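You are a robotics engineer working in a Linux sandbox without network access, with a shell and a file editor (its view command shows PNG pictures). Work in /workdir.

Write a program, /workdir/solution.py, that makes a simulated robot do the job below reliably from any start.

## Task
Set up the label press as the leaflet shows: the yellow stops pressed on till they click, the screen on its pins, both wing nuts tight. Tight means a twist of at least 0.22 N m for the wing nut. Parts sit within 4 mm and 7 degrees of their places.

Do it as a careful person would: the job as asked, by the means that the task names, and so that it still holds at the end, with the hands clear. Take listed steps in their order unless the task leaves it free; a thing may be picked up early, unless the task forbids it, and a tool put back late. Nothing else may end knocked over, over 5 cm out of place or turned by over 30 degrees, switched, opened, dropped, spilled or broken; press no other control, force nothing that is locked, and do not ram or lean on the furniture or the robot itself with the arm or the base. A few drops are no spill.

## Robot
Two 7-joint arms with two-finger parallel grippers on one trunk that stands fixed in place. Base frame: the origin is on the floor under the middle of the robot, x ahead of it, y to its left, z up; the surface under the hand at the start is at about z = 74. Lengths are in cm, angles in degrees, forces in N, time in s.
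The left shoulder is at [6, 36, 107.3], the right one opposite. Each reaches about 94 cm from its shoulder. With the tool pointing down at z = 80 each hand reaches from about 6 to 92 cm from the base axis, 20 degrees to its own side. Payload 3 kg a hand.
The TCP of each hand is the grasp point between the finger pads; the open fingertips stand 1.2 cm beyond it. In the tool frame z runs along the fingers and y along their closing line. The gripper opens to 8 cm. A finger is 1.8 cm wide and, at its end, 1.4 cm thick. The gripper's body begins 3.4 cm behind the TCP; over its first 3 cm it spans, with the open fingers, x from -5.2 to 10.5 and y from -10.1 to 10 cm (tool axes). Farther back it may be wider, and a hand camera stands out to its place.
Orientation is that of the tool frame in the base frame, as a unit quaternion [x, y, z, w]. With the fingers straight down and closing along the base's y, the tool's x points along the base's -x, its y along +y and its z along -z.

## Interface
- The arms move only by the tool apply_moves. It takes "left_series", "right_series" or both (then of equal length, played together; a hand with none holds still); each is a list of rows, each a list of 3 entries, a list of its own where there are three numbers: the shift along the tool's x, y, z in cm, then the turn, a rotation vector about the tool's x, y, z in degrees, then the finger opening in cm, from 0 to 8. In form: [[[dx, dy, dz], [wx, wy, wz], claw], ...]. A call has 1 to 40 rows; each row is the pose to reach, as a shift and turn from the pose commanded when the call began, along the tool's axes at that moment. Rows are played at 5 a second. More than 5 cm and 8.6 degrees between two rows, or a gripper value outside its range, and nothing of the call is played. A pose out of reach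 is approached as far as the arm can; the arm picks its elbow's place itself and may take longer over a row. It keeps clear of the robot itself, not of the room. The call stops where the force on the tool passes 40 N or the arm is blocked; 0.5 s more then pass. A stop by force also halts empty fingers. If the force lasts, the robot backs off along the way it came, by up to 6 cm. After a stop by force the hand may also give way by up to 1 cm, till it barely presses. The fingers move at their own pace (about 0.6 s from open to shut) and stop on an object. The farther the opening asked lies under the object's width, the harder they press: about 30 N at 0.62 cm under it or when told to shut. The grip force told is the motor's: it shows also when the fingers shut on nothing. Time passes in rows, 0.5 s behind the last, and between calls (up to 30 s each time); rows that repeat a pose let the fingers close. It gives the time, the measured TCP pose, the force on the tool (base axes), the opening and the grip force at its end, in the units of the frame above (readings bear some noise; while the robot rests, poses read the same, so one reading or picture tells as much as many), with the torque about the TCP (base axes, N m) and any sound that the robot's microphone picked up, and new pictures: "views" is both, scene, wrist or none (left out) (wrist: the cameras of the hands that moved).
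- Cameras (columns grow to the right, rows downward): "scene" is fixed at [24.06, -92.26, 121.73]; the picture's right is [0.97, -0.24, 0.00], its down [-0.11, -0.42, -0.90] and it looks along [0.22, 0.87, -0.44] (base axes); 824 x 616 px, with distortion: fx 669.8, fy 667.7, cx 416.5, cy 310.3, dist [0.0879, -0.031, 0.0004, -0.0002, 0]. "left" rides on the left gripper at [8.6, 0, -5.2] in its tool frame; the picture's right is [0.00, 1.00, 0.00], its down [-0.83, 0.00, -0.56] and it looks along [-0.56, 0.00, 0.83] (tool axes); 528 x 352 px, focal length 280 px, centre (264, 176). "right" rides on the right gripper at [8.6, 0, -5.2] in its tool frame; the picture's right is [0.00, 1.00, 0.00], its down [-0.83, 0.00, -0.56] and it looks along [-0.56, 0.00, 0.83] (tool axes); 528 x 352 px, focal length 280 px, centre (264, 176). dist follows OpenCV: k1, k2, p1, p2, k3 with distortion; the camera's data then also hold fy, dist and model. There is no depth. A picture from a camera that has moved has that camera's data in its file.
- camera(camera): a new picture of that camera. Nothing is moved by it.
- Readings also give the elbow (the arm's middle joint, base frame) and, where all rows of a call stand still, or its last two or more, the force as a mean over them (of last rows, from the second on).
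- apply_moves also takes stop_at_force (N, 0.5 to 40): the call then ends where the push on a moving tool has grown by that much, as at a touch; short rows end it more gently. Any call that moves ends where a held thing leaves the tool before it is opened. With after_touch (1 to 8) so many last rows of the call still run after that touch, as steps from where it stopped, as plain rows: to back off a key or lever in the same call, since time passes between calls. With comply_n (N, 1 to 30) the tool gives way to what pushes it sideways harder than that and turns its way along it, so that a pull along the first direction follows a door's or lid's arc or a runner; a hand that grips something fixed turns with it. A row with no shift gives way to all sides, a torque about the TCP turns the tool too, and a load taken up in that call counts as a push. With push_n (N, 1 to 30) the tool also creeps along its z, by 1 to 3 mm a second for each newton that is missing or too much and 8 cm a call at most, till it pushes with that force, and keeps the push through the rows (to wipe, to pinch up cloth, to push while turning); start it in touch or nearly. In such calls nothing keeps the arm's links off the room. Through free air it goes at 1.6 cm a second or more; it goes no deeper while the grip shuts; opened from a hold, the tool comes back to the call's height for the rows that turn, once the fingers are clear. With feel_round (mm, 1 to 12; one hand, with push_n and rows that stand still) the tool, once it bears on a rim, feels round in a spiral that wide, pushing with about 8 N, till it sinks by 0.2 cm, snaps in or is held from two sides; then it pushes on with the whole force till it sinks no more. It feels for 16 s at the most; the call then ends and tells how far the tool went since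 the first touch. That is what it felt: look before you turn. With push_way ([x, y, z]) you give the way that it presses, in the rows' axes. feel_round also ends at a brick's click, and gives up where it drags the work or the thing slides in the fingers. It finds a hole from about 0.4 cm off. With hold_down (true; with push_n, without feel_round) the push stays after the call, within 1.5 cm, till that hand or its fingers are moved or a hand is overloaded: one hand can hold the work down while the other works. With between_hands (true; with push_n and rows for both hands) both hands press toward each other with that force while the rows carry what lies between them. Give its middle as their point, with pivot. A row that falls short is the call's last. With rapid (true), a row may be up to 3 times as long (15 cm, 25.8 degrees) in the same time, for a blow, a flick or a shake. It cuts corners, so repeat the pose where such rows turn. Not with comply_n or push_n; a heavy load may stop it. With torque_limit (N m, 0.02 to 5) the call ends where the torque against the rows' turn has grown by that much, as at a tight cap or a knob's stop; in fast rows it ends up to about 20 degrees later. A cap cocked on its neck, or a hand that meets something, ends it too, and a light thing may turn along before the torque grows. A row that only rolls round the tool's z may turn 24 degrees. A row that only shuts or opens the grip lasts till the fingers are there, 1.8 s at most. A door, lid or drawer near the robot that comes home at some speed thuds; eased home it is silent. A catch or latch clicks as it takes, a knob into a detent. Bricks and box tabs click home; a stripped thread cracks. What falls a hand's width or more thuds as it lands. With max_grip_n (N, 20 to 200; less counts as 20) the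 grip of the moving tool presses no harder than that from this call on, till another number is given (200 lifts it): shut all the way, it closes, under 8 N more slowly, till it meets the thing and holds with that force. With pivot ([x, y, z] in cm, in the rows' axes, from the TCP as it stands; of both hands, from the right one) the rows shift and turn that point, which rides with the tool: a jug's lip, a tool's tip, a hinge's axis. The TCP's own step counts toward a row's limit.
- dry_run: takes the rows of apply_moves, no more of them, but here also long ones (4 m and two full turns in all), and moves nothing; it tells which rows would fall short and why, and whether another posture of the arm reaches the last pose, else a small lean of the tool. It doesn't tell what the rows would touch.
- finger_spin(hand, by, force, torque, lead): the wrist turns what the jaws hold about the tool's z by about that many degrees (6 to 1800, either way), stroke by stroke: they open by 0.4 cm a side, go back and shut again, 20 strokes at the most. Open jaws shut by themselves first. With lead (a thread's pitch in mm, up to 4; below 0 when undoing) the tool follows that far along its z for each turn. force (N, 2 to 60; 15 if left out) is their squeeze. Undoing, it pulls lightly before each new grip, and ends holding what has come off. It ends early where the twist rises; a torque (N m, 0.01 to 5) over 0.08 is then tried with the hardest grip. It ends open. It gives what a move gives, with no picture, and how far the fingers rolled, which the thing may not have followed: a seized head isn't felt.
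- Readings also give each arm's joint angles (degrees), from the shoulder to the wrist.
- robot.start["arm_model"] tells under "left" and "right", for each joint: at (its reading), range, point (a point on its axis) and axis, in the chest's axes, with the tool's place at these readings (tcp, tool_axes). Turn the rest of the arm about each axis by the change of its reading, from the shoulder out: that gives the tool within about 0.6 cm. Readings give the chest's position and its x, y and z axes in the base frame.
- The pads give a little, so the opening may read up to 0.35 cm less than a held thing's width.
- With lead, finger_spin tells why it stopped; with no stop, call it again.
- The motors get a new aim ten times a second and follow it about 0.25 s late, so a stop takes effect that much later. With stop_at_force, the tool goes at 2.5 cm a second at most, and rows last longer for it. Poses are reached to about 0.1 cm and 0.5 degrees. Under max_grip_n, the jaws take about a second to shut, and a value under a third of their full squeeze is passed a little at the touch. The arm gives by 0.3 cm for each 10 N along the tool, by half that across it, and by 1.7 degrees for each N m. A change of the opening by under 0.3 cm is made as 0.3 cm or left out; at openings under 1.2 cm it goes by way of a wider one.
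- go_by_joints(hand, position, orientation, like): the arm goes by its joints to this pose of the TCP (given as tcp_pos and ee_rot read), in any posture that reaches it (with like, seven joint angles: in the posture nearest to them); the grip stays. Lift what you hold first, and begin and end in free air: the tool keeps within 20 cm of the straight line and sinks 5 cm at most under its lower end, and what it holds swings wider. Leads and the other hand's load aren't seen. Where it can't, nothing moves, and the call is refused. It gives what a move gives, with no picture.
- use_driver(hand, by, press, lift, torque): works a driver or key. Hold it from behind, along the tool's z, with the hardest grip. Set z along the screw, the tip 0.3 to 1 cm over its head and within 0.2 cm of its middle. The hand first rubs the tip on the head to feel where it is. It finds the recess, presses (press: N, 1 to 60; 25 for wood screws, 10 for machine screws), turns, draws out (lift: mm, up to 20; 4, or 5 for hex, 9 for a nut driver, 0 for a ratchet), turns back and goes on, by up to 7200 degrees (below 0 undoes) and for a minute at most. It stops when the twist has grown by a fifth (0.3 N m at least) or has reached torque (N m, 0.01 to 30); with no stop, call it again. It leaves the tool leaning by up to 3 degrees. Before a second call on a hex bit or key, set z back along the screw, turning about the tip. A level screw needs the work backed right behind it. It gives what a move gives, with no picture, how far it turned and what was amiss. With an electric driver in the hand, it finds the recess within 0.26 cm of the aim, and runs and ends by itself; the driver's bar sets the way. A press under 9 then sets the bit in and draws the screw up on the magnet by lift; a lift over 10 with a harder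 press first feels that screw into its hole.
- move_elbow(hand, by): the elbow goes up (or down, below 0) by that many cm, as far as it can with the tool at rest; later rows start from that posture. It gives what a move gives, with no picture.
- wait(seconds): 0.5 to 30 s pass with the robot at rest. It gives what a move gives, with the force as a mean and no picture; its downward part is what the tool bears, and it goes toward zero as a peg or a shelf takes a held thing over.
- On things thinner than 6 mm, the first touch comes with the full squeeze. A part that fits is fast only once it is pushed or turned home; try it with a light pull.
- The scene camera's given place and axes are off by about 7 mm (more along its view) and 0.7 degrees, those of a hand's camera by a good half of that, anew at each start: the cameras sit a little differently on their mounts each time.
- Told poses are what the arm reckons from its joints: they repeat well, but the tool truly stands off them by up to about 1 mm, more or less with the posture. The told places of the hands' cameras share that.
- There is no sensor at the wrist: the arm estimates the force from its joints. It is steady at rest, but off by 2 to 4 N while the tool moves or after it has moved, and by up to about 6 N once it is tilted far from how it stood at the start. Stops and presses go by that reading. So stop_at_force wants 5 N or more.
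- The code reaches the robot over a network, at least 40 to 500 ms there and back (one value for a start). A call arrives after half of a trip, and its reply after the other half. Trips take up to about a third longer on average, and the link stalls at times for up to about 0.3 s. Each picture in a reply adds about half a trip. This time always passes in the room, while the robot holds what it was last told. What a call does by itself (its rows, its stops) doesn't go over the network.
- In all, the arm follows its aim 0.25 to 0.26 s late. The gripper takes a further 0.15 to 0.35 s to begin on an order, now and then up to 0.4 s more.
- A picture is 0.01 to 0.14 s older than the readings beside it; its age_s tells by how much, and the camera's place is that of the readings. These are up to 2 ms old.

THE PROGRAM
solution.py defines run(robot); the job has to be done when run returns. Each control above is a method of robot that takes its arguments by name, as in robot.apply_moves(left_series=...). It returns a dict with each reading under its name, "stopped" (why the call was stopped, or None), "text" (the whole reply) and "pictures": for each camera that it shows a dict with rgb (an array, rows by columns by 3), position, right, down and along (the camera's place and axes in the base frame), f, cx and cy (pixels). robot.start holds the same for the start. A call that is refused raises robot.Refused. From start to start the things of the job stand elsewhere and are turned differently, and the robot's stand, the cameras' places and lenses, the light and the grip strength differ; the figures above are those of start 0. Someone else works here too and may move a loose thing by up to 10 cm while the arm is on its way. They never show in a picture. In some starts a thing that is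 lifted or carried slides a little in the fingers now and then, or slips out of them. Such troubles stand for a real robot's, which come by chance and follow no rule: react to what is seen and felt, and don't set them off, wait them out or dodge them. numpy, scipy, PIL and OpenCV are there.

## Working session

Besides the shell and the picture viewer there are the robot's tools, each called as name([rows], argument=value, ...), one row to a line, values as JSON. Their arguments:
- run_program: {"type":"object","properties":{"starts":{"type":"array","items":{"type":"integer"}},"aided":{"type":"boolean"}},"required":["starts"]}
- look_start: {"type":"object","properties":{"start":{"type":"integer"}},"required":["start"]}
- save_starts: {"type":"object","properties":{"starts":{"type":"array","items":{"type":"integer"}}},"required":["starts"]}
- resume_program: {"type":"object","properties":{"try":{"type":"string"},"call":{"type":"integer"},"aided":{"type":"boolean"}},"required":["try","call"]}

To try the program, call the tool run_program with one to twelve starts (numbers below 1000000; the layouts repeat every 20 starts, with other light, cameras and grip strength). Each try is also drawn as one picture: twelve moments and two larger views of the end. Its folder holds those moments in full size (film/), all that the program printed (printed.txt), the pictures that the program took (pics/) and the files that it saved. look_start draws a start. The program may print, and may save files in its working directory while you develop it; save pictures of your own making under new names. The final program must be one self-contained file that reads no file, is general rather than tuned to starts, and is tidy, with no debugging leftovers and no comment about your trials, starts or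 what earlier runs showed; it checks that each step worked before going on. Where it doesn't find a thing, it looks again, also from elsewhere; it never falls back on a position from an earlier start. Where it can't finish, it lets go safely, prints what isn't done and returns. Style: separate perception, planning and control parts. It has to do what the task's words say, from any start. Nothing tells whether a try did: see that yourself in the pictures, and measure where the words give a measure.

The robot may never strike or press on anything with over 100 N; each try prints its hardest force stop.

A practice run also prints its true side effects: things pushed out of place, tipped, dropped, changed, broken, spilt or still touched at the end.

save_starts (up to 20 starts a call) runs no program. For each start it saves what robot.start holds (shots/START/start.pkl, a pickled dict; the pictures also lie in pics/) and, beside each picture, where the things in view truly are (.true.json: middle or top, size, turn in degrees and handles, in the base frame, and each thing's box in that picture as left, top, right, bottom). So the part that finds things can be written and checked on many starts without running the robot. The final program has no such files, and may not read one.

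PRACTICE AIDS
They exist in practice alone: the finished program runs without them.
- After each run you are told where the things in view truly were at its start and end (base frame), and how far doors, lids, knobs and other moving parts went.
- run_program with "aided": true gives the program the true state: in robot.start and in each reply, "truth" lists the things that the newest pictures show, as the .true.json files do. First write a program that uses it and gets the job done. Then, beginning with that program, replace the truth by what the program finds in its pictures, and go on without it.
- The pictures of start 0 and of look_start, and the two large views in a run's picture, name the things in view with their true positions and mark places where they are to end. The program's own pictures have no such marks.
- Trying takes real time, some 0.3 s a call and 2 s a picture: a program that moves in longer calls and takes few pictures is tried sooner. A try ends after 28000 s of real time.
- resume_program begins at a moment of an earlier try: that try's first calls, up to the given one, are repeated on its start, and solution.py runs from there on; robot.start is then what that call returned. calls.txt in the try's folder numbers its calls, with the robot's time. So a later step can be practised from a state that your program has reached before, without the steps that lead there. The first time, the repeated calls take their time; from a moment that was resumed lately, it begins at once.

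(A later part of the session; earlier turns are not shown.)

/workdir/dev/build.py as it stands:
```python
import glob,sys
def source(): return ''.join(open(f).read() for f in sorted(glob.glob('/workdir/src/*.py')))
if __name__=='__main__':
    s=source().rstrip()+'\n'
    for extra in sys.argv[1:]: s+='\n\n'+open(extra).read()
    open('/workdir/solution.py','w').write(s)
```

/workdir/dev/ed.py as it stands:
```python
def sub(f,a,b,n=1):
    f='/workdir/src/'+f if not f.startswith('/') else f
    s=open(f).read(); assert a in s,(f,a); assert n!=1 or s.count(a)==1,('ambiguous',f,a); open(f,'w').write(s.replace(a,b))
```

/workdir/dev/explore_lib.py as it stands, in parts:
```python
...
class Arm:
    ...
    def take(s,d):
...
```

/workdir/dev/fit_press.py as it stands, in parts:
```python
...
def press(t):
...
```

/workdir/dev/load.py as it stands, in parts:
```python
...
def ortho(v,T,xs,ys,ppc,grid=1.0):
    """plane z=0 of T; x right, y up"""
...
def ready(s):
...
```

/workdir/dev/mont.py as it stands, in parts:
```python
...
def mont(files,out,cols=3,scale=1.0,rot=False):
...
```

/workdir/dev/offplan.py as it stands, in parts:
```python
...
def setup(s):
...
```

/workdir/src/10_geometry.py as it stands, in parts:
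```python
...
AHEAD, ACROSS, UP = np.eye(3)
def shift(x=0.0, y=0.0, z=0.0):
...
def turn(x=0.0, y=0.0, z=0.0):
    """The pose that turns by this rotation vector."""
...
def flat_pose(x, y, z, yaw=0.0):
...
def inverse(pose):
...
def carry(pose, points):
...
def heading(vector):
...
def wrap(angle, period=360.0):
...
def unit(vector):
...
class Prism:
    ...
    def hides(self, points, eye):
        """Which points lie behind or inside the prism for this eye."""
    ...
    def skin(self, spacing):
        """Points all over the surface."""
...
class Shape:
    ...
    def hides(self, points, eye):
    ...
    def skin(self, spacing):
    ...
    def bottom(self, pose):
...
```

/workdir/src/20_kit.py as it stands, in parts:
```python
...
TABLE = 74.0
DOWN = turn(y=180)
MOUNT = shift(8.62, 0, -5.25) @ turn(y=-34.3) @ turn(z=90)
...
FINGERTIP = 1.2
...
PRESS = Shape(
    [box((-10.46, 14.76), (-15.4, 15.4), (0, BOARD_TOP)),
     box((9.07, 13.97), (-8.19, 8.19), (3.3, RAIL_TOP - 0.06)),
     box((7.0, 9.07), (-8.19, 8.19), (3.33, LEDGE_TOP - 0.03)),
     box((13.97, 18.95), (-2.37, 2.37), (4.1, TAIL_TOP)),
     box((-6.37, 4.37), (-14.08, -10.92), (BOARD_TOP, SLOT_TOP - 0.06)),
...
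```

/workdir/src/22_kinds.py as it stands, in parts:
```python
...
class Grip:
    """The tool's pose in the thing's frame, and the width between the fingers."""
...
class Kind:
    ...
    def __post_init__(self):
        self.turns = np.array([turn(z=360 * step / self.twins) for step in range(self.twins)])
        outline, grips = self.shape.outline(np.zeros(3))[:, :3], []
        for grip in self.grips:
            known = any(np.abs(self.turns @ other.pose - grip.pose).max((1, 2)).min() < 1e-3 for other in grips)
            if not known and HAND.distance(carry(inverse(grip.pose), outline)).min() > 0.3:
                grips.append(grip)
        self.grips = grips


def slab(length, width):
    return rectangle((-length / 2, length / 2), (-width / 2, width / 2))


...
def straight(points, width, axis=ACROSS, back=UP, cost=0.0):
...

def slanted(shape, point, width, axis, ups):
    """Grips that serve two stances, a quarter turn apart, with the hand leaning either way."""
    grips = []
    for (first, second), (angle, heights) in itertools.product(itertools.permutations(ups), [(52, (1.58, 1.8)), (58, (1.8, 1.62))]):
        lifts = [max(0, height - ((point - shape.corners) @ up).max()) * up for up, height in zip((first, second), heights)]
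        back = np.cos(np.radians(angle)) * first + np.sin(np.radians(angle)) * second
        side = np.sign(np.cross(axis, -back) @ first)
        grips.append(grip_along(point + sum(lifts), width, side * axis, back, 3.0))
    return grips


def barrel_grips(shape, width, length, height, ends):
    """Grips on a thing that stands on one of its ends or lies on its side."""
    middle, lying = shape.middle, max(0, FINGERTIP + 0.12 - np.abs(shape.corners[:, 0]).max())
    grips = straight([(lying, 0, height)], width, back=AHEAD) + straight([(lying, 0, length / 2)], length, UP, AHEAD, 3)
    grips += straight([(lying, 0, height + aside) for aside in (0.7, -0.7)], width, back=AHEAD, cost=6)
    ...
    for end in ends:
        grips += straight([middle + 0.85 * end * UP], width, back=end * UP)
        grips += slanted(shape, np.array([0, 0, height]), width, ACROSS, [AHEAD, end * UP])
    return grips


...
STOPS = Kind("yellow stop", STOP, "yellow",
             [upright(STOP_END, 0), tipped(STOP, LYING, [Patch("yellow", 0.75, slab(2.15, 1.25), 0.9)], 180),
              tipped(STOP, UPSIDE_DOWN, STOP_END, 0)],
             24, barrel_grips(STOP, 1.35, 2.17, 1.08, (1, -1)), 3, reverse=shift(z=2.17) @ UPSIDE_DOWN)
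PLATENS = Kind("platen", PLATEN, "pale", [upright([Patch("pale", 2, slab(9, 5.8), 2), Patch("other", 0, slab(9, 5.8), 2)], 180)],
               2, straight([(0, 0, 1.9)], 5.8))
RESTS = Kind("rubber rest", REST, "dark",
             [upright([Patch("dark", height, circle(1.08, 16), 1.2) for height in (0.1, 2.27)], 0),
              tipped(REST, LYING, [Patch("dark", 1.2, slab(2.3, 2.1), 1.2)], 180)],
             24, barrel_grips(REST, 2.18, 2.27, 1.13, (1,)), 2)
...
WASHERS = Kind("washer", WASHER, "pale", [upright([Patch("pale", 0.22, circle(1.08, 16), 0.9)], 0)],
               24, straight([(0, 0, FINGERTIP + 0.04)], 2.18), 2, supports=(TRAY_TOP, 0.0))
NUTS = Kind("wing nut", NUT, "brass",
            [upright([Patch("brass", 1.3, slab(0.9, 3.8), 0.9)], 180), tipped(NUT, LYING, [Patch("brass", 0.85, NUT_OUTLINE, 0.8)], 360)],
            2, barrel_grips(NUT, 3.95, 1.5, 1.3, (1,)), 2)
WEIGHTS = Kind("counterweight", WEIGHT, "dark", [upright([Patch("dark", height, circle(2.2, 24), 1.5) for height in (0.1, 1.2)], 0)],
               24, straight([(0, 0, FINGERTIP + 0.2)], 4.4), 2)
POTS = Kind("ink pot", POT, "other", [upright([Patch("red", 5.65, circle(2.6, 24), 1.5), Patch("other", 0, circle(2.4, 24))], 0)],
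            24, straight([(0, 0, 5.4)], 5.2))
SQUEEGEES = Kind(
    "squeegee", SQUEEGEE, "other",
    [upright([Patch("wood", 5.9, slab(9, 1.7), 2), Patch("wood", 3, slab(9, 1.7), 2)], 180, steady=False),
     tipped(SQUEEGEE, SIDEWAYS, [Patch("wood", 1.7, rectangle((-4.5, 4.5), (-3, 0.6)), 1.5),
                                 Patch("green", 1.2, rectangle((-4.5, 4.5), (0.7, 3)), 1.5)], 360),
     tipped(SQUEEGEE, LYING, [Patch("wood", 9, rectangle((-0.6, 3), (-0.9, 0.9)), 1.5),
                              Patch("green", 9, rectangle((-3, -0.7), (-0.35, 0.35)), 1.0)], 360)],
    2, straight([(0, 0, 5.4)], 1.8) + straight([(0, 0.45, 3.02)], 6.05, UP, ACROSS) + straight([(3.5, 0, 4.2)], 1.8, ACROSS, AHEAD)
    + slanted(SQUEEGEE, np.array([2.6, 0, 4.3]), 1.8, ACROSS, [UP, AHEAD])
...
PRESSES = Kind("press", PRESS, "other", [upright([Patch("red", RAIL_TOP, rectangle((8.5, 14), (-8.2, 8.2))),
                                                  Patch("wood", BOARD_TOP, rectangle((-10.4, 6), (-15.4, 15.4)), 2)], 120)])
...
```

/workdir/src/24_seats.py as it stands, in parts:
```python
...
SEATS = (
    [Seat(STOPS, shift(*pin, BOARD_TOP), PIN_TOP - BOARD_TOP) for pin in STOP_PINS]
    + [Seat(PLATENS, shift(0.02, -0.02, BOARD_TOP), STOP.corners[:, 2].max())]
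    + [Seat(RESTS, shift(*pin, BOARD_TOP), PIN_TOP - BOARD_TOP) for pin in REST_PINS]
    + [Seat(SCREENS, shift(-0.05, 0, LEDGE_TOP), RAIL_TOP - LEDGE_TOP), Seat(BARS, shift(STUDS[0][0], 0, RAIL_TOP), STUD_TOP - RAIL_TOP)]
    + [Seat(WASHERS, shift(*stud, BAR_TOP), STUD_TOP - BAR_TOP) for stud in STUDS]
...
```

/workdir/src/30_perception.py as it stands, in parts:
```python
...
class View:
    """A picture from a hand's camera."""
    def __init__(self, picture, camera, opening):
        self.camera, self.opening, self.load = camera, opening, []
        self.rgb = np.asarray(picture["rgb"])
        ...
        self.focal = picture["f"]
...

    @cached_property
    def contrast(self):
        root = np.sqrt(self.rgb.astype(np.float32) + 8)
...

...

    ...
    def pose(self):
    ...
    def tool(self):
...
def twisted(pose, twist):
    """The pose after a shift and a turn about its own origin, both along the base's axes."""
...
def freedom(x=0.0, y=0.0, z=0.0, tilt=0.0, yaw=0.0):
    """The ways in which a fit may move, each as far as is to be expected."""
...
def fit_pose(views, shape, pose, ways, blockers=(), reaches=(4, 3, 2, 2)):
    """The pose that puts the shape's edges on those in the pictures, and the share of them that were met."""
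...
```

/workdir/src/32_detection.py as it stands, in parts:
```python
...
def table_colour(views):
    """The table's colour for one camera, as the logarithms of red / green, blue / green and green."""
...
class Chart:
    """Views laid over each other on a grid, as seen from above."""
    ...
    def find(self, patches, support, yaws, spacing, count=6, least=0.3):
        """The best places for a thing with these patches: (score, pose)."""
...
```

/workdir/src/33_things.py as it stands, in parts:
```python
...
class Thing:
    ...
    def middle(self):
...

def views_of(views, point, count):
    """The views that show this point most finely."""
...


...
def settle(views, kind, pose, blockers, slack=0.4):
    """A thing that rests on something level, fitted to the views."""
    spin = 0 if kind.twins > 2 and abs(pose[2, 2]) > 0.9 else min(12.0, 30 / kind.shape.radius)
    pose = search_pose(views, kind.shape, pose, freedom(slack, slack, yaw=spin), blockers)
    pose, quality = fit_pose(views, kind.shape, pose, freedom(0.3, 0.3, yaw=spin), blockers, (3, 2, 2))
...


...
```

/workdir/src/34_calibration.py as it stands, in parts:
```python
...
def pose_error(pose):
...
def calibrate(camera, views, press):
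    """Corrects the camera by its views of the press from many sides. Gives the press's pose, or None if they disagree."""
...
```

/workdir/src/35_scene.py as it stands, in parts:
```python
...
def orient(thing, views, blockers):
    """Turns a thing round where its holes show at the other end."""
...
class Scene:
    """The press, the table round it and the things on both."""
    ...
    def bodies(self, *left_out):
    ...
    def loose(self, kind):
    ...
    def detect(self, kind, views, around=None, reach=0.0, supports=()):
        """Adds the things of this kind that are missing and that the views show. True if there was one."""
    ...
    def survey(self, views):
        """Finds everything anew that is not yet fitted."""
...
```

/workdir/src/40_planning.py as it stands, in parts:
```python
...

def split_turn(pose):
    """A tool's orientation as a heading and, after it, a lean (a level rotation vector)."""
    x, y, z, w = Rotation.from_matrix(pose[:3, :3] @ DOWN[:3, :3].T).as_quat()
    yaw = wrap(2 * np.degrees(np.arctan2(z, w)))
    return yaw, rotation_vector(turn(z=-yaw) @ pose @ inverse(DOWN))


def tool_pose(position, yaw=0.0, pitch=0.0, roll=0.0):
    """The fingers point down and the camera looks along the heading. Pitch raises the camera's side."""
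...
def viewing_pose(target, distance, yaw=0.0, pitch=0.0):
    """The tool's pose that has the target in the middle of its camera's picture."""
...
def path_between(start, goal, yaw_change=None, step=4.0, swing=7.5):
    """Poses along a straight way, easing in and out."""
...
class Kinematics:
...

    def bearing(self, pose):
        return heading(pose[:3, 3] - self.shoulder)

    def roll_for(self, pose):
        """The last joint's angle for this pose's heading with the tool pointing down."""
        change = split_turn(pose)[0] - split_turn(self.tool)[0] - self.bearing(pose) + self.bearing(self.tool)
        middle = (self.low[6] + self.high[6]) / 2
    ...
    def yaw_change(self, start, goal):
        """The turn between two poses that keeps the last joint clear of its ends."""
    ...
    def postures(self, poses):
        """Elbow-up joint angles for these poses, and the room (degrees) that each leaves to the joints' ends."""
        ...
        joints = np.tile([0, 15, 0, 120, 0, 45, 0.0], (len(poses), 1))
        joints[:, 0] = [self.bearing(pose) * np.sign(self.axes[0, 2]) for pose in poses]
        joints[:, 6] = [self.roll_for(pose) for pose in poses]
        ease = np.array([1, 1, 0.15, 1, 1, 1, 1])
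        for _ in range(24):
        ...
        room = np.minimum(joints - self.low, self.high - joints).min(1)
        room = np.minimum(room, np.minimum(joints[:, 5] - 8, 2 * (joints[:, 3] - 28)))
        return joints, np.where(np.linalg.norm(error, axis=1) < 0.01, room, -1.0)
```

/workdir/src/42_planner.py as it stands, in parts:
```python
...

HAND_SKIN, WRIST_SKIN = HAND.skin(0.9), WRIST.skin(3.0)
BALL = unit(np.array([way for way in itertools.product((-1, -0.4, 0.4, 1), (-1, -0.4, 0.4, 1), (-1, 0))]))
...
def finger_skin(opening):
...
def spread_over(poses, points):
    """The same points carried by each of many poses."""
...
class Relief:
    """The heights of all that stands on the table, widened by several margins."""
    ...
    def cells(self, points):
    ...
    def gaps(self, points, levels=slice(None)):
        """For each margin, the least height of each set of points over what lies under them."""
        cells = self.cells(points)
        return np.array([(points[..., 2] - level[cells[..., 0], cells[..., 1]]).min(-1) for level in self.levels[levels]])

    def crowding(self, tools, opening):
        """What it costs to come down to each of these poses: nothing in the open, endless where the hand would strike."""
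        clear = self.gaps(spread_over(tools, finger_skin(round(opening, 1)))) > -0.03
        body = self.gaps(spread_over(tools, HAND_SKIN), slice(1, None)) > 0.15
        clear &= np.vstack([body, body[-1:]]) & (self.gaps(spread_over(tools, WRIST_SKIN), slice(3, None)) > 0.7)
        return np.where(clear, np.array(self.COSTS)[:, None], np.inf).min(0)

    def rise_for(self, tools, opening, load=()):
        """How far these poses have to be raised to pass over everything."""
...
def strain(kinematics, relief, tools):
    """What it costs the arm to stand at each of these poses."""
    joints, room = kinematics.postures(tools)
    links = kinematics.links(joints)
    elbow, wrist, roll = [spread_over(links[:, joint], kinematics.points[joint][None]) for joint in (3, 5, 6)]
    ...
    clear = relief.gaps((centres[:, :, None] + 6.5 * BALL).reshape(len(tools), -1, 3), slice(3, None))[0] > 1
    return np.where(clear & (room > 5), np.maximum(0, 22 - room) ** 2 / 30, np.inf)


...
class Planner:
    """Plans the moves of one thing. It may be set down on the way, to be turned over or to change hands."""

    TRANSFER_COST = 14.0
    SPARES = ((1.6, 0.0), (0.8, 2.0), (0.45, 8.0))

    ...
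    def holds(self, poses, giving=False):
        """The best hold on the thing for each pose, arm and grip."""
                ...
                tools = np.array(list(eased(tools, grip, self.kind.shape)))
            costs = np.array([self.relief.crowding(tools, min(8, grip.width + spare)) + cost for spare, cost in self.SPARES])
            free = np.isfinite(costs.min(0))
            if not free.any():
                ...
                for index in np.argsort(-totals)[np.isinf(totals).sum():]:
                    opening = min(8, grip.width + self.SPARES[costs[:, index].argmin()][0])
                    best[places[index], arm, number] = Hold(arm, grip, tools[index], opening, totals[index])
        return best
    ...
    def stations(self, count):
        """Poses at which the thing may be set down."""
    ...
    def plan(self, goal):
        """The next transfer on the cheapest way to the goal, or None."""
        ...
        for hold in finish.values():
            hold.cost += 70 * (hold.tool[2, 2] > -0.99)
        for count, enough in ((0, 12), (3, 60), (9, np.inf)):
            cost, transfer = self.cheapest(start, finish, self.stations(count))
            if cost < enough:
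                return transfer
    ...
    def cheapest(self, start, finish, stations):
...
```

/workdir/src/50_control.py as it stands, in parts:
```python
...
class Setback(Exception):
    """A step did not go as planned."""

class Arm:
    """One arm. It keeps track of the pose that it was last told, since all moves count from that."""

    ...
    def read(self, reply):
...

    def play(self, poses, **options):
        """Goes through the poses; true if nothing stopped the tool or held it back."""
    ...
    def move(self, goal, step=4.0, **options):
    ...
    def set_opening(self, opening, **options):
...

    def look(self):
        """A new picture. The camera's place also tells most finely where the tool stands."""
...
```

```bash
cd /workdir && python3 - <<'E'
exec(open('/workdir/dev/ed.py').read())
sub('40_planning.py','''        room = np.minimum(room, np.minimum(joints[:, 5] - 8, 2 * (joints[:, 3] - 28)))
        return joints, np.where(np.linalg.norm(error, axis=1) < 0.01, room, -1.0)''','''        room = np.minimum(room, 2 * (joints[:, 3] - 28))
        return joints, np.where(np.linalg.norm(error, axis=1) < 0.015, room, -1.0)''')
sub('40_planning.py','''    def bearing(self, pose):
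        return heading(pose[:3, 3] - self.shoulder)

    def roll_for(self, pose):
        """The last joint's angle for this pose's heading with the tool pointing down."""
        change = split_turn(pose)[0] - split_turn(self.tool)[0] - self.bearing(pose) + self.bearing(self.tool)''','''    def bearing(self, pose):
        return heading((pose[..., :3, 3] - self.shoulder).T)

    def roll_for(self, pose):
        """The last joint's angle for this pose's heading with the tool pointing down."""
        change = tool_yaw(pose) - tool_yaw(self.tool) - self.bearing(pose) + self.bearing(self.tool)''')
sub('40_planning.py','''def split_turn(pose):
    """A tool's orientation as a heading and, after it, a lean (a level rotation vector)."""
    x, y, z, w = Rotation.from_matrix(pose[:3, :3] @ DOWN[:3, :3].T).as_quat()
    yaw = wrap(2 * np.degrees(np.arctan2(z, w)))
''','''def tool_yaw(pose):
    return heading([pose[..., 1, 1] - pose[..., 0, 0], -pose[..., 1, 0] - pose[..., 0, 1]])


def split_turn(pose):
    """A tool's orientation as a heading and, after it, a lean (a level rotation vector)."""
    yaw = tool_yaw(pose)
''')
sub('40_planning.py','''        joints[:, 0] = [self.bearing(pose) * np.sign(self.axes[0, 2]) for pose in poses]
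        joints[:, 6] = [self.roll_for(pose) for pose in poses]
        ease = np.array([1, 1, 0.15, 1, 1, 1, 1])''','''        joints[:, 0] = self.bearing(poses) * np.sign(self.axes[0, 2])
        joints[:, 6] = self.roll_for(poses)
        ease = np.array([1, 1, 0.3, 1, 1, 1, 1])''')
sub('42_planner.py','''    def crowding(self, tools, opening):
        """What it costs to come down to each of these poses: nothing in the open, endless where the hand would strike."""
        clear = self.gaps(spread_over(tools, finger_skin(round(opening, 1)))) > -0.03
        body = self.gaps(spread_over(tools, HAND_SKIN), slice(1, None)) > 0.15
        clear &= np.vstack([body, body[-1:]]) & (self.gaps(spread_over(tools, WRIST_SKIN), slice(3, None)) > 0.7)
        return np.where(clear, np.array(self.COSTS)[:, None], np.inf).min(0)
''','''    def crowding(self, tools, openings):
        """What it costs to come down to each of these poses: nothing in the open, endless where the hand would strike."""
        body = self.gaps(spread_over(tools, HAND_SKIN), slice(1, None)) > 0.15
        body = body[[0, 0, 1, 2]] & (self.gaps(spread_over(tools, WRIST_SKIN), slice(3, None)) > 0.7)
        clear = [body & (self.gaps(spread_over(tools, finger_skin(round(opening, 1)))) > -0.03) for opening in openings]
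        return np.where(clear, np.array(self.COSTS)[:, None], np.inf).min(1)
''')
sub('42_planner.py','''            costs = np.array([self.relief.crowding(tools, min(8, grip.width + spare)) + cost for spare, cost in self.SPARES])
''','''            openings = np.minimum(8, grip.width + self.SPARES)
            costs = self.relief.crowding(tools, openings) + self.SPARE_COSTS[:, None]
''')
sub('42_planner.py','''                    opening = min(8, grip.width + self.SPARES[costs[:, index].argmin()][0])
''','''                    opening = openings[costs[:, index].argmin()]
''')
sub('42_planner.py','''    SPARES = ((1.6, 0.0), (0.8, 2.0), (0.45, 8.0))''','''    SPARES, SPARE_COSTS = np.array([1.6, 0.8, 0.45]), np.array([0.0, 2.0, 8.0])''')
sub('42_planner.py','''        cells = self.cells(points)
        return np.array([(points[..., 2] - level[cells[..., 0], cells[..., 1]]).min(-1) for level in self.levels[levels]])''','''        cells = self.cells(points) @ (self.size[1], 1)
        return np.array([(points[..., 2] - level.take(cells)).min(-1) for level in self.levels[levels]])''')
sub('42_planner.py','HAND.skin(0.9)','HAND.skin(1.05)')
sub('42_planner.py','''np.where(clear & (room > 5), np.maximum(0, 22 - room) ** 2 / 30, np.inf)''','''np.where(clear & (room > 3), np.maximum(0, 20 - room) ** 2 / 20, np.inf)''')
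sub('42_planner.py','''    joints, room = kinematics.postures(tools)
    links = kinematics.links(joints)''','''    joints, room = kinematics.postures(np.vstack([tools, shift(z=7) @ tools]))
    links, room = kinematics.links(joints[:len(tools)]), room.reshape(2, -1).min(0)''')
sub('42_planner.py','''            hold.cost += 70 * (hold.tool[2, 2] > -0.99)''','''            hold.cost += 25 * (hold.tool[2, 2] > -0.99) + 50 * (hold.tool[2, 2] > -0.9)''')
sub('42_planner.py','''        for count, enough in ((0, 12), (3, 60), (9, np.inf)):
            cost, transfer = self.cheapest(start, finish, self.stations(count))
            if cost < enough:''','''        if not start or not finish:
            return None
        least = min(hold.cost for hold in start.values()) + min(hold.cost for hold in finish.values())
        for count, extra in ((0, 12), (2, 45), (8, np.inf)):
            cost, transfer = self.cheapest(start, finish, self.stations(count))
            if cost < least + extra:''')
sub('22_kinds.py','''def slanted(''','''def leaning(grips):
    """These grips, and each with the hand leaning either way for places that are hard to reach."""
    tip = shift(z=FINGERTIP)
    return grips + [Grip(grip.pose @ shift(z=-0.3) @ tip @ turn(y=angle) @ inverse(tip), grip.width, grip.cost + 8)
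                    for grip in grips for angle in (20, -20)]


def slanted(''')
sub('22_kinds.py','''grips = straight([(lying, 0, height)], width, back=AHEAD) + straight([(lying, 0, length / 2)], length, UP, AHEAD, 3)''','''grips = leaning(straight([(lying, 0, height)], width, back=AHEAD) + straight([(lying, 0, length / 2)], length, UP, AHEAD, 3))''')
sub('22_kinds.py','''grips += straight([middle + 0.85 * end * UP], width, back=end * UP)''','''grips += leaning(straight([middle + 0.85 * end * UP], width, back=end * UP))''')
sub('22_kinds.py','straight([(0, 0, 1.9)], 5.8))','leaning(straight([(0, 0, 1.9)], 5.8) + straight([(2.5, 0, 1.9), (-2.5, 0, 1.9)], 5.8, cost=6)))')
sub('22_kinds.py','straight([(0, 0, FINGERTIP + 0.2)], 4.4)','leaning(straight([(0, 0, FINGERTIP + 0.2)], 4.4))')
sub('22_kinds.py','straight([(0, 0, 5.4)], 5.2))','leaning(straight([(0, 0, 5.4)], 5.2)))')
sub('22_kinds.py','2, straight([(0, 0, 5.4)], 1.8) + straight([(0, 0.45, 3.02)], 6.05, UP, ACROSS)','2, leaning(straight([(0, 0, 5.4)], 1.8)) + straight([(x, 0.45, 3.02) for x in (0, 2.5, -2.5)], 6.05, UP, ACROSS)\n   ')
E
(python3 dev/offplan.py 0 1 2 3 4 5 6 7 8 9 > /tmp/o1 2>&1 & python3 dev/offplan.py 10 11 12 13 14 15 16 17 18 19 > /tmp/o2 2>&1; wait; cat /tmp/o1 /tmp/o2 | sed -E 's/ [a-z]{3}:[LR\/\\]+( |$)/ /g; s/ [a-z]{3}:[LR\/\\]+( |$)/ /g; s/ [a-z]{3}:[LR\/\\]+( |$)/ /g; s/ [a-z]{3}:[LR\/\\]+( |$)/ /g')
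```

```text
0 sto:L19L/L sto:L20L/L sto:NONE[17. -1.] bar:R10>10 nut:L\11>11L/L nut:R/17R 36s
1 sto:L15R\L 16s
2 nut:R\11>11R/R 22s
3 pla:L/12>8L res:L/12>8L nut:NONE[-12.   7.] 16s
4 sto:NONE[ 16. -11.] nut:NONE[  3. -17.] squ:R\L\>78 23s
5 sto:L12 nut:NONE[17. -8.] pot:R\8>8R 23s
6 nut:R\8L 22s
7 sto:R9R\R sto:R\9>8R/R sto:L20L/L was:NONE[ 14. -43.] nut:R/10L pot:R\8>8R 29s
8 sto:R\17L nut:NONE[-13.   3.] nut:L12R/R squ:R8 12s
9 res:L14 nut:NONE[-14.  -0.] 15s
10 sto:L\13L sto:NONE[ 28. -17.] nut:R/19R 17s
11 sto:NONE[ -8. -16.] 14s
12 sto:NONE[-12.  -2.] 18s
13 sto:L/8R res:R/12>8R nut:NONE[-13.   4.] squ:R\9L/>78 34s
14 res:NONE[18. -4.] nut:R\7R 31s
15 sto:L18L/R res:R/9>8L nut:NONE[ -5. -17.] nut:R\7L squ:NONE[ 20. -47.] 26s
16 bar:R10>10 nut:NONE[-13. -12.] nut:R28>8R\R cou:L8 20s
17 sto:L20>8L/L squ:R/15>33 23s
18 sto:L12L\L nut:L/16>11L\L nut:R/>8L 48s
19 res:R9 nut:NONE[-12.  -5.] cou:L/12>8L 14s
```

```bash
cd /workdir && cat > /tmp/d2.py <<'E'
__name__='x'; exec(open('/workdir/dev/offplan.py').read())
ims=[]
for s,kind,xy in ((0,STOPS,(17,-1)),(3,NUTS,(-12,7)),(4,STOPS,(16,-11)),(4,NUTS,(3,-17)),(5,NUTS,(17,-8)),(7,WASHERS,(14,-43)),(8,NUTS,(-13,3)),(9,NUTS,(-14,0)),(10,STOPS,(28,-17)),(11,STOPS,(-8,-16)),(12,STOPS,(-12,-2)),(13,NUTS,(-13,4)),(14,RESTS,(18,-4)),(15,NUTS,(-5,-17)),(15,SQUEEGEES,(20,-47)),(16,NUTS,(-13,-12)),(19,NUTS,(-12,-5))):
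    sc,arms=setup(s); th=min(sc.loose(kind),key=lambda t:np.linalg.norm(carry(inverse(sc.press),t.middle)[:2]-xy))
    for seat in SEATS:
        if seat.kind is kind: break
        t=sc.loose(seat.kind)[0]; t.pose,t.fitted=sc.press@seat.pose,True
    pl=Planner(sc,arms,th,[]); h=pl.holds([th.pose])
    views,cams,truth,P=ready(s); v=views_of(views,th.middle,1)[0]
    v=max([v for v in views if v in views_of(views,th.middle,9)],key=lambda v:-unit(th.middle-v.pose[:3,3])[2])
    im=ortho(v,shift(*th.middle[:2],74.7),(-6,6),(-6,6),20,100)
    px=lambda p:np.int32((np.array(p)[...,:2]-th.middle[:2])*(20,-20)+120)
    for sh,T in sc.bodies():
        for so in sh.solids: cv2.polylines(im,[cv2.convexHull(px(carry(T,so.corners)))],True,(0,255,0))
    cv2.putText(im,f'{s} n={len(h)}',(2,14),0,.5,(0,0,255),2); ims.append(im)
mont(ims,'/tmp/a.png',6,1)
E
python3 /tmp/d2.py
```

```text
(no output)
```

View /tmp/a.png

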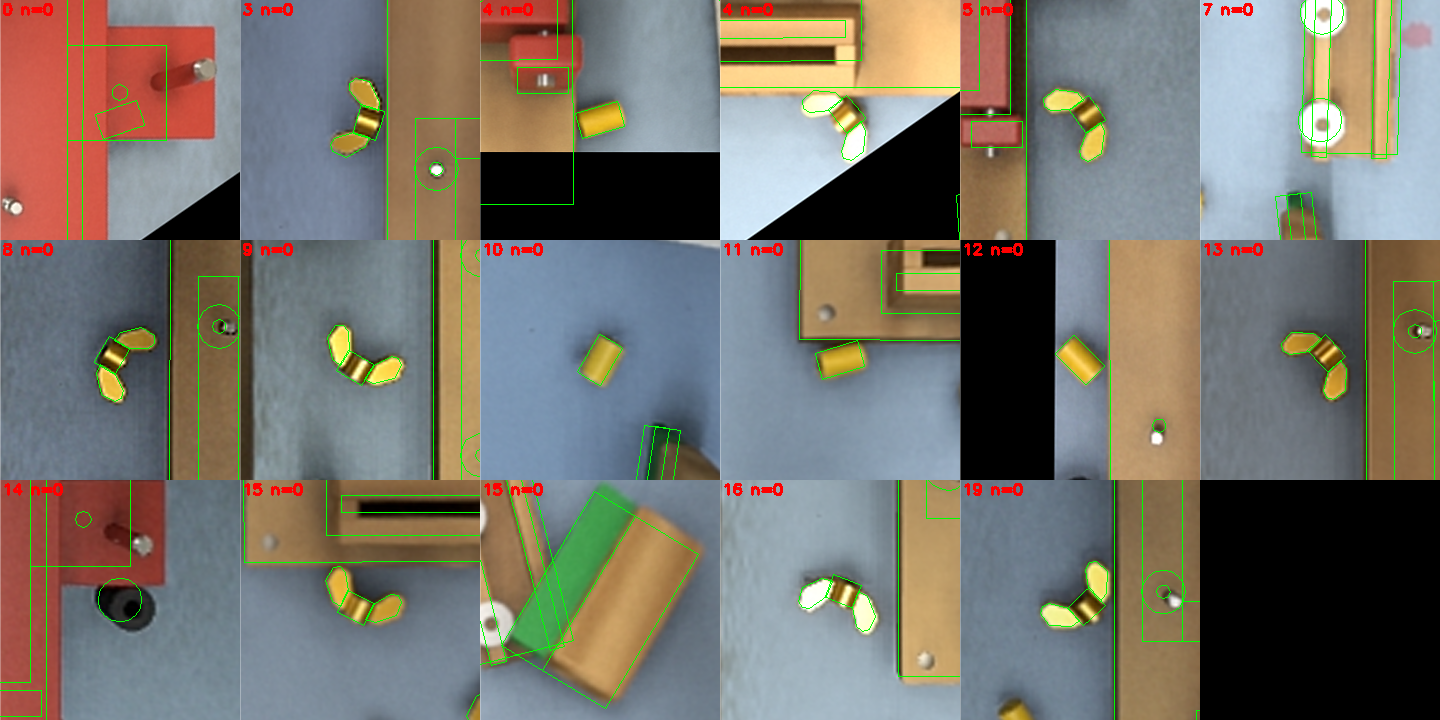

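```bash
cd /workdir && python3 - <<'E'
exec(open('/workdir/dev/ed.py').read())
sub('22_kinds.py','''        grips += slanted(shape, np.array([0, 0, height])''','''        grips += straight([middle + 1.5 * end * UP], width, back=end * UP, cost=5)
        grips += slanted(shape, np.array([0, 0, height])''')
E
cat > src/44_routes.py <<'E'


# ---- Routes and vantage points ----

def at_height(pose, height):
    return shift(z=height - pose[2, 3]) @ pose


def route(kinematics, relief, start, goal, opening, load=(), clearance=2.0):
    """Poses from start to goal: up, over everything with the fingers pointing down, and down again."""
    height = max(start[2, 3], goal[2, 3])
    first, last = at_height(start, height), at_height(goal, height)
    stops = [first, last]
    if abs(kinematics.yaw_change(first, last)) > 40 or np.linalg.norm(first[:2, 3] - last[:2, 3]) > 20:
        stops[1:1] = [tool_pose(pose[:3, 3], tool_yaw(pose)) for pose in (first, last)]
    across = [pose for a, b in zip(stops, stops[1:]) for pose in path_between(a, b, kinematics.yaw_change(a, b), 3.4)]
    nearest = min(37.0, *(np.linalg.norm(pose[:2, 3] - kinematics.shoulder[:2]) for pose in stops))
    for pose in across:
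        away = pose[:2, 3] - kinematics.shoulder[:2]
        pose[:2, 3] += unit(away) * max(0, nearest - np.linalg.norm(away))
    lift = shift(z=max(0, relief.rise_for([first] + across, opening, load) + clearance))
    return path_between(start, lift @ first) + [lift @ pose for pose in across] + path_between(lift @ last, goal)


def vantage(scene, arms, target, yaws, distance, pitches):
    """The easiest arm and pose for a clear look at a point, or None. What is named first is preferred."""
    relief, best = Relief(scene), (np.inf, None)
    choices = list(itertools.product(enumerate(yaws), enumerate(pitches), enumerate((distance, distance + 6))))
    tools = np.array([viewing_pose(target, away, yaw, pitch) for (_, yaw), (_, pitch), (_, away) in choices])
    costs = np.array([0.5 * a + 2 * b + 3 * c for (a, _), (b, _), (c, _) in choices])
    costs += relief.crowding(shift(z=-2) @ tools, [8.0])[0]
    costs += [20 * any(shape.hides(carry(inverse(pose), [target]), carry(inverse(pose) @ tool, MOUNT[:3, 3]))[0]
                       for shape, pose in scene.bodies() if shape.distance(carry(inverse(pose), target)) > 0) for tool in tools]
    for rank, arm in enumerate(arms):
        totals = costs + strain(arm.kinematics, relief, tools) + 4 * rank
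        if totals.min() < best[0]:
            best = totals.min(), (arm, tools[totals.argmin()])
    return best[1]
E
cat > src/52_job.py <<'E'


class Workplace:
    """Both arms, of which one works while the other waits aside, and what they have seen."""

    SURVEY = [(40, 56, 22), (64, 54, 15), (64, 32, 15), (40, 32, 22), (40, 8, 22), (64, 8, 15)]
    TOUR = [(0, 25, 2, 26), (-45, -5, 0, 22), (40, 0, 3, 24), (90, 0, 12, 22), (125, 25, 4, 24), (170, 0, 3, 22)]

    def __init__(self, robot):
        self.arms = [Arm(robot, "left"), Arm(robot, "right")]
        self.scene, self.working = None, None

    def by_readiness(self):
        return sorted(self.arms, key=lambda arm: arm is not self.working)

    def go(self, arm, goal, load=None):
        """Brings the tool to a pose over all that is in the way."""
        if self.working is not arm:
            self.park()
            self.working = arm
        if self.scene is None:
            arrived = arm.move(goal)
        else:
            relief = Relief(self.scene, load and load.thing)
            bodies, clearance = ([(load.thing.kind.shape, load.pose)], 2.0) if load else ([], 3.0)
            arrived = arm.play(route(arm.kinematics, relief, arm.pose, goal, arm.opening, bodies, clearance), guard=True)
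        if not arrived:
            raise Setback(f"the {arm.side} arm did not get through")

    def park(self):
        arm = self.working
        if arm is not None:
            arm.move(at_height(arm.pose, max(arm.pose[2, 3], TABLE + 18)))
            self.go(arm, tool_pose((40, 58 * arm.outward, 103)))
            self.working = None

    def overlook(self):
        """Pictures of the whole table."""
        views = []
        for arm in self.by_readiness():
            for x, y, pitch in self.SURVEY:
                self.go(arm, tool_pose((x, y * arm.outward, 102.5), 0, pitch))
                views.append(arm.look())
        return views

    def tour(self, arm, press):
        """Pictures of the press from many sides."""
        views = []
        for yaw, pitch, ahead, distance in self.TOUR:
            poses = [viewing_pose(carry(press, (ahead, aside * arm.outward, 2)), distance, -arm.outward * yaw, pitch * share)
                     for aside in (0, 4, 8, 12) for share in (1, 0.4, 0)]
            poses = [pose for pose, room in zip(poses, arm.kinematics.postures(poses)[1]) if room > 8]
            if poses:
                self.go(arm, poses[0])
                views.append(arm.look())
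        return views

    def get_to_know(self):
        """Finds the press, corrects both cameras by it, and finds all the rest."""
        for arm in self.arms:
            self.working = arm
            arm.move(at_height(arm.pose, 104))
            self.park()
        views = self.overlook()
        for arm in self.arms:
            arm.camera.table_colour = table_colour([view for view in views if view.camera is arm.camera])
        found = Chart(views, (20, -45), (100, 45), 0.5).find(PRESSES.stances[0].patches, TABLE, np.arange(-45, 46, 3), 20)
        if not found:
            raise Setback("the press is not in sight")
        self.scene = Scene(found[0][1])
        self.scene.survey(views)
        sightings = {arm: calibrate(arm.camera, self.tour(arm, self.scene.press), self.scene.press) for arm in self.by_readiness()}
        if any(pose is None for pose in sightings.values()):
            raise Setback("the pictures of the press do not agree")
        mean = sum(sightings.values()) / 2
        self.scene = Scene(flat_pose(*mean[:2, 3], TABLE, heading(mean[:, 0])))
        for arm, pose in sightings.items():
            arm.rebase(self.scene.press[:3, 3] - pose[:3, 3])
        self.scene.survey([view.renewed() for view in views])

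    def look_at(self, target, yaws, distance, pitches):
        """A picture of a point, in a list that is empty if no arm gets there."""
        choice = vantage(self.scene, self.by_readiness(), target, yaws, distance, pitches)
        if choice is None:
            return []
        self.go(*choice)
        return [choice[0].look()]

    def find_again(self, kind, around):
        """Looks for a missing thing near a point, and then all over the table."""
        views = []
        if around is not None:
            for yaw in (0, 70, -70):
                views += self.look_at(around, yaw + np.array([0, 20, -20, 40, -40, 180]), 31, (25, 12, 0))
                if len(views) > 1 and self.scene.detect(kind, views, around, 16):
                    return
        self.scene.survey(self.overlook())

    def inspect(self, thing):
        """Looks at a lying stop's end, to tell which way its hole points."""
        axis = heading(thing.pose[:, 2])
        yaws = [axis + back + aside for aside in (0, 20, -20, 40, -40) for back in (0, 180)]
        self.recheck(thing, self.look_at(thing.middle, yaws, 19, (-8, 4)))

    def recheck(self, thing, views):
        """Brings a loose thing's pose up to date."""
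        others = self.scene.bodies(thing)
        seen = settle(views, thing.kind, thing.pose, others, 0.6)
        if seen.quality < Scene.SURE:
            raise Lost(thing)
        thing.pose, thing.quality = seen.pose, seen.quality
        orient(thing, views, others)


class Fitter:
    """Takes the parts one by one and fits them."""

    HOVER = 6.0

    def __init__(self, place):
        self.place, self.scene = place, place.scene
        self.failed = []

    def install(self, seat):
        for _ in range(12):
            if not self.scene.loose(seat.kind):
                self.place.find_again(seat.kind, None)
            thing = self.scene.loose(seat.kind)[0]
            try:
                if thing.kind is STOPS and thing.certainty < 1:
                    self.place.inspect(thing)
                transfer = Planner(self.scene, self.place.by_readiness(), thing, self.failed).plan(self.scene.press @ seat.pose)
                if transfer is None:
                    self.scene.things.remove(thing)
                    self.scene.things.append(thing)
                    continue
                load = self.take(thing, transfer.take)
                if transfer.final:
                    return self.mount(load, transfer.give, seat)
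                self.set_down(load, transfer.give)
            except Lost as lost:
                self.scene.things.remove(thing)
                self.place.find_again(thing.kind, lost.around)
        raise Setback("no way")

    def take(self, thing, hold):
        arm, shape, others = hold.arm, thing.kind.shape, self.scene.bodies(thing)
        grip, before = inverse(thing.pose) @ hold.tool, thing.pose
        arm.opening = hold.opening
        self.place.go(arm, shift(z=self.HOVER) @ hold.tool)
        views = [arm.look()]
        self.place.recheck(thing, views)
        if np.abs(thing.pose - before)[:3, :3].max() > 0.5:
            raise Setback(f"the {thing.kind.name} lies the other way round")
        arm.move(shift(z=2.4) @ thing.pose @ grip, guard=True)
        views.append(arm.look())
        spin = thing.kind.spin(thing.pose)
        pose, quality = fit_pose(views, shape, thing.pose, freedom(0.3, 0.3, 0.15, yaw=spin), others)
        if quality < 0.3:
            raise Lost(thing)
        short = arm.lower(pose @ grip, 6)
        if short > 0.3:
            raise Setback(f"the fingers met something beside the {thing.kind.name}")
        arm.set_opening(0)
        if not -0.5 < arm.gap - hold.grip.width < 0.3:
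            raise Setback(f"the fingers missed the {thing.kind.name}")
        view = arm.look()
        guess = view.tool @ inverse(grip)
        guess[2, 3] = pose[2, 3]
        pose, _ = fit_pose([view], shape, guess, freedom(0.2, 0.2, yaw=spin / 2), others, (6, 4, 3, 2))
        return Load(arm, thing, inverse(view.tool) @ pose, view)

    def set_down(self, load, hold):
        arm, shape = load.arm, load.thing.kind.shape
        tool = shift(z=TABLE - shape.bottom(hold.tool @ load.pose)) @ hold.tool
        self.place.go(arm, shift(z=1.0) @ tool, load)
        arm.lower(shift(z=-0.08) @ tool, 4)
        load.thing.pose = come_to_rest(load.thing.kind, arm.pose @ load.pose, TABLE)
        arm.release(hold.opening)

    def mount(self, load, hold, seat):
        arm, thing = load.arm, load.thing
        others = self.scene.bodies(thing)[1:]
        planned = inverse(self.scene.press) @ hold.tool @ inverse(hold.grip.pose)
        twin = max(seat.pose @ thing.kind.turns, key=lambda pose: np.trace(pose @ inverse(self.scene.press @ planned) @ self.scene.press))
        load.pose = load.pose @ max(thing.kind.turns, key=lambda twin: np.trace(load.pose @ twin @ hold.grip.pose))
        views = []
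        for height in (5.0, 1.2):
            goal = shift(z=seat.guided + height) @ self.scene.press @ twin @ inverse(load.pose)
            if views:
                arm.move(goal, guard=True)
            else:
                self.place.go(arm, goal, load)
            views.append(arm.look())
            views[-1].load = [(thing.kind.shape, views[-1].tool @ load.pose)]
        press, quality = fit_pose(views, PRESS, self.scene.press, freedom(0.3, 0.3, 0.2, yaw=0.3), others)
        tool = press @ twin @ inverse(load.pose)
        arm.move(shift(z=seat.guided + 0.3) @ tool, guard=True)
        short = arm.lower(tool, 6)
        self.finish(load, seat, tool, short)
        arm.release(hold.opening)
        thing.pose, thing.fitted = self.scene.press @ twin, True

    def finish(self, load, seat, tool, short):
        pass
E
python3 - <<'E'
exec(open('/workdir/dev/ed.py').read())
sub('50_control.py','''class Arm:
''','''class Lost(Setback):
    """A thing is not where it was thought to be."""

    def __init__(self, thing, around=None):
        super().__init__(f"the {thing.kind.name} is not where it was")
        self.thing, self.around = thing, thing.middle if around is None else around


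@dataclass
class Load:
    """A thing in a hand: its pose in the tool frame, and a picture of it just after the fingers shut."""
    arm: object
    thing: Thing
    pose: np.ndarray
    view: View


class Arm:
''')
sub('50_control.py','''    def play(self, poses, **options):''','''    def rebase(self, offset):
        """Shifts all of this arm's poses, so that both arms agree on where things are."""
        self.camera.bias = shift(*offset) @ self.camera.bias
        self.skew, self.pose, self.measured = self.skew + offset, shift(*offset) @ self.pose, shift(*offset) @ self.measured

    def play(self, poses, guard=False, **options):''')
sub('50_control.py','''    def look(self):''','''    def lower(self, goal, force, slow=0.6):
        """Comes gently down to a pose. Gives how far above it a touch stopped the tool."""
        near = shift(z=slow) @ goal
        poses = path_between(self.pose, near, step=0.4) if self.pose[2, 3] > near[2, 3] else []
        poses += path_between(poses[-1] if poses else self.pose, goal, step=0.1)
        self.play(poses, stop_at_force=force)
        return self.measured[2, 3] - goal[2, 3]

    def release(self, opening):
        """Lets go and draws the fingers straight up."""
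        self.set_opening(opening)
        self.move(shift(z=3.0) @ self.pose, step=1.0)

    def look(self):''')
sub('30_perception.py','''    @cached_property
    def contrast(self):''','''    def renewed(self):
        """The same picture, for use after its camera was corrected."""
        return View(self.picture, self.camera, self.opening)

    @cached_property
    def contrast(self):''')
sub('30_perception.py','self.camera, self.opening, self.load = camera, opening, []','self.picture, self.camera, self.opening, self.load = picture, camera, opening, []')
sub('33_things.py','''    spin = 0 if kind.twins > 2 and abs(pose[2, 2]) > 0.9 else min(12.0, 30 / kind.shape.radius)
''','''    spin = kind.spin(pose)
''')
sub('22_kinds.py','''        self.grips = grips
''','''        self.grips = grips

    def spin(self, pose):
        """How far the heading of a thing at this pose may be mistaken; 0 if it has none."""
        return 0.0 if self.twins > 2 and abs(pose[2, 2]) > 0.9 else min(12.0, 30 / self.shape.radius)
''')
sub('33_things.py','''def views_of(''','''def come_to_rest(kind, pose, support):
    """The pose that a thing takes when it is let go at this one."""
    ups = [twin[:3, :3] @ stance.pose[2, :3] for stance in kind.stances for twin in kind.turns]
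    up = pose[:3, :3] @ max(ups, key=lambda up: pose[2, :3] @ up)
    pose = twisted(pose, np.r_[0, 0, 0, np.degrees(np.cross(up, UP))])
    return shift(z=support - kind.shape.bottom(pose)) @ pose


def views_of(''')
E
cat > dev/harness.py <<'E'
import pickle as _pk, io as _io, os as _os, time as _time
np.set_printoptions(precision=2,suppress=True,linewidth=170)
_NAMED={k:v for k,v in list(globals().items()) if isinstance(v,(Kind,Shape)) or isinstance(v,type) and v.__module__==Arm.__module__}
_IDS={id(v):k for k,v in _NAMED.items()}
class _Rob:
    def __init__(s,r): s._r=r; s.start=r.start; s.Refused=r.Refused; s.n=0; s.truth={}
    def __getattr__(s,k):
        f=getattr(s._r,k)
        def g(**kw):
            s.n+=1; d=f(**kw); t=d.get('truth')
            if t: s.truth=t if isinstance(t,list) else t.get('things',[])
            if d.get('stopped') or 'sound' in ' '.join(d.keys()) or 'heard' in d.get('text','') : log('  !',k,str(d.get('stopped'))[:110],{q:d[q] for q in d if 'sound' in q or 'hear' in q})
            return d
        return g
_LOG=open('dev.txt','w')
def log(*a): print(f'[{ROB.n}]',*a,file=_LOG,flush=True)
def _flat(o,memo):
    if id(o) in _IDS: return ('N',_IDS[id(o)])
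    if isinstance(o,_Rob): return ('R',)
    if isinstance(o,(list,tuple)): return ('L' if isinstance(o,list) else 'T',[_flat(x,memo) for x in o])
    if isinstance(o,dict): return ('D',[(_flat(k,memo),_flat(v,memo)) for k,v in o.items() if k not in('pictures','contrast','masks','rays','weight','finger_cover') ])
    if id(type(o)) in _IDS:
        if id(o) in memo: return ('M',id(o))
        memo[id(o)]=o; return ('O',id(o),_IDS[id(type(o))],_flat(o.__dict__,memo))
    return ('V',o)
def _build(f,memo):
    k=f[0]
    if k=='N': return _NAMED[f[1]]
    if k=='R': return ROB
    if k=='L': return [_build(x,memo) for x in f[1]]
    if k=='T': return tuple(_build(x,memo) for x in f[1])
    if k=='D': return {_build(a,memo):_build(b,memo) for a,b in f[1]}
    if k=='M': return memo[f[1]]
    if k=='O': o=memo[f[1]]=object.__new__(_NAMED[f[2]]); o.__dict__.update(_build(f[3],memo)); return o
    return f[1]
def checkpoint(place,step):
    _pk.dump((step,ROB.n,_flat(place,{})),open(f'state_{ROB.n}.pkl','wb')); log('== checkpoint step',step)
def restore(path):
    step,ROB.n,f=_pk.load(open(path,'rb')); return _build(f,{}),step
def truth_of(th):
    c=[t for t in ROB.truth if th.kind.name.split()[-1] in t['name'] and 'centre' in t]
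    return min(c,key=lambda t:np.linalg.norm(th.middle-t['centre'])) if c else None
def trace(cls,name,after):
    f=getattr(cls,name) if cls else globals()[name]
    def g(*a,**k):
        try: r=f(*a,**k)
        except Setback as e: log(name,'SETBACK',e); raise
        t=after(r,*a,**k)
        if t is not None: log(name,*t)
        return r
    setattr(cls,name,g) if cls else globals().__setitem__(name,g)
def _tool(T): y,l=split_turn(T); return f'{T[:3,3].round(1)} yaw {y:.0f} pitch {l[1]:.0f}'
trace(Planner,'plan',lambda r,s,*a,**k:(s.kind.name,'NONE') if r is None else (s.kind.name,r.take.arm.side,_tool(r.take.tool),f'c{r.take.cost:.0f} ->',_tool(r.give.tool),f'c{r.give.cost:.0f}','FINAL'*r.final))
trace(Arm,'lower',lambda r,s,g,*a,**k:(f'short {r:.2f}','miss',s.measured[:2,3]-g[:2,3],'F',s.force))
trace(Arm,'set_opening',lambda r,s,o,**k:(round(float(o),2),'gap',s.gap,'grip',s.reply.get(s.side+'_gripper_force')))
trace(Workplace,'recheck',lambda r,s,th,v:(th.kind.name,f'q {th.quality:.2f} cert {th.certainty:.1f}',th.middle,(truth_of(th) or {}).get('centre')))
trace(Fitter,'take',lambda r,s,th,h:('in hand off nominal',pose_error(h.grip.pose.dot(np.eye(4)) @ np.eye(4))[:0],carry(r.pose,th.kind.shape.middle)-carry(inverse(h.grip.pose),th.kind.shape.middle)))
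def start(robot):
    global ROB
    ROB=_Rob(robot); return ROB
E
cat > dev/x_run.py <<'E'
def _finish(self,load,seat,tool,short):
    arm=load.arm
    if seat.kind is STOPS:
        arm.play([arm.pose]*12,push_n=25); log('push',arm.measured[2,3]-tool[2,3],arm.force,arm.reply['text'][-400:], list(arm.reply)); arm.pose=arm.measured.copy()
Fitter.finish=_finish
def run(robot):
    robot=start(robot); place=Workplace(robot); place.get_to_know(); f=Fitter(place)
    for i,seat in enumerate(SEATS[:10]):
        checkpoint(place,i)
        try: f.install(seat)
        except Setback as e: log('FAILED',e); break
    place.park()
E
python3 dev/build.py dev/harness.py dev/x_run.py
```

```text
(no output)
```

run_program(starts=[6], aided=true)

```text
start 6: the program ran to its end; ended at 170 s after 72 calls; force stops 0; side effects: none; picture: runs/013_start6/film.png
truly, at the start (base frame, cm): white platen middle [79.9, 53.8, 75.0], turned -79.0 degrees; rubber screen rest middle [63.7, -13.1, 75.1], turned 111.0 degrees; rubber screen rest middle [48.4, -34.0, 75.1], turned 174.0 degrees; printing screen middle [63.6, 36.0, 75.0], turned -13.0 degrees; clamp bar middle [72.2, -20.9, 75.5], turned -79.0 degrees; thick washer middle [72.8, -32.1, 75.3], turned -79.0 degrees; counterweight middle [43.0, 17.0, 74.6], turned 141.0 degrees; thick washer middle [73.8, -37.4, 75.3], turned -79.0 degrees; counterweight middle [49.1, 30.4, 74.6], turned -104.0 degrees; squeegee middle [58.6, -44.2, 77.0], turned 36.0 degrees; ink pot middle [44.7, 43.4, 76.8], turned 168.0 degrees; yellow lay stop middle [52.6, -18.6, 74.7], turned 14.0 degrees; yellow lay stop middle [47.2, -15.1, 74.7], turned 16.0 degrees; yellow lay stop middle [55.1, -13.6, 74.7], turned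 45.0 degrees; wing nut middle [62.9, -19.6, 74.7], turned 97.0 degrees; wing nut middle [48.1, -38.0, 74.7], turned 1.0 degrees
truly, at the end (base frame, cm): white platen middle [79.9, 53.8, 75.0], turned -79.0 degrees; rubber screen rest middle [63.7, -13.1, 75.1], turned 111.0 degrees; rubber screen rest middle [48.4, -34.0, 75.1], turned 174.0 degrees; printing screen middle [63.6, 36.0, 75.0], turned -13.0 degrees; clamp bar middle [72.2, -20.9, 75.5], turned -79.0 degrees; thick washer middle [72.8, -32.1, 75.3], turned -79.0 degrees; counterweight middle [43.0, 17.0, 74.6], turned 141.0 degrees; thick washer middle [73.8, -37.4, 75.3], turned -79.0 degrees; counterweight middle [49.1, 30.4, 74.6], turned -104.0 degrees; squeegee middle [58.6, -44.2, 77.0], turned 36.0 degrees; ink pot middle [44.7, 43.4, 76.8], turned 168.0 degrees; yellow lay stop middle [52.6, -18.6, 74.7], turned 14.0 degrees; yellow lay stop middle [47.2, -15.1, 74.7], turned 16.0 degrees; yellow lay stop middle [56.2, -18.7, 74.7], turned 37.0 degrees; wing nut middle [62.9, -19.6, 74.7], turned 97.0 degrees; wing nut middle [48.1, -38.0, 74.7], turned 1.0 degrees
```

```bash
cd /workdir && cat runs/013_start6/dev.txt; tail -12 runs/013_start6/calls.txt | cut -c1-200
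```

```text
[58] == checkpoint step 0
[60] recheck yellow stop q 0.80 cert 2.3 [ 55.06 -13.58  74.67] [55.1, -13.6, 74.7]
[60] plan yellow stop left [ 55.1 -13.6  75.3] yaw -44 pitch 0 c1 -> [ 46.9 -22.9  75.3] yaw -0 pitch 0 c0 
[62] recheck SETBACK the yellow stop is not where it was
[62] take SETBACK the yellow stop is not where it was
[68] recheck yellow stop q 0.84 cert 2.5 [ 47.16 -15.14  74.67] [47.2, -15.1, 74.7]
[68] plan yellow stop right [ 47.3 -15.8  75.6] yaw -75 pitch 52 c3 -> [ 46.5 -15.7  75.9] yaw 60 pitch -33 c3 
[70] take SETBACK the left arm did not get through
[70] FAILED the left arm did not get through
61 134.9 s apply_moves
62 135.1 s camera
63 140.7 s apply_moves
64 140.9 s camera
65 147.4 s apply_moves
66 147.5 s camera
67 156.2 s apply_moves
68 156.4 s camera
69 160.4 s apply_moves
70 167.5 s apply_moves
71 168.4 s apply_moves
72 169.7 s apply_moves
```

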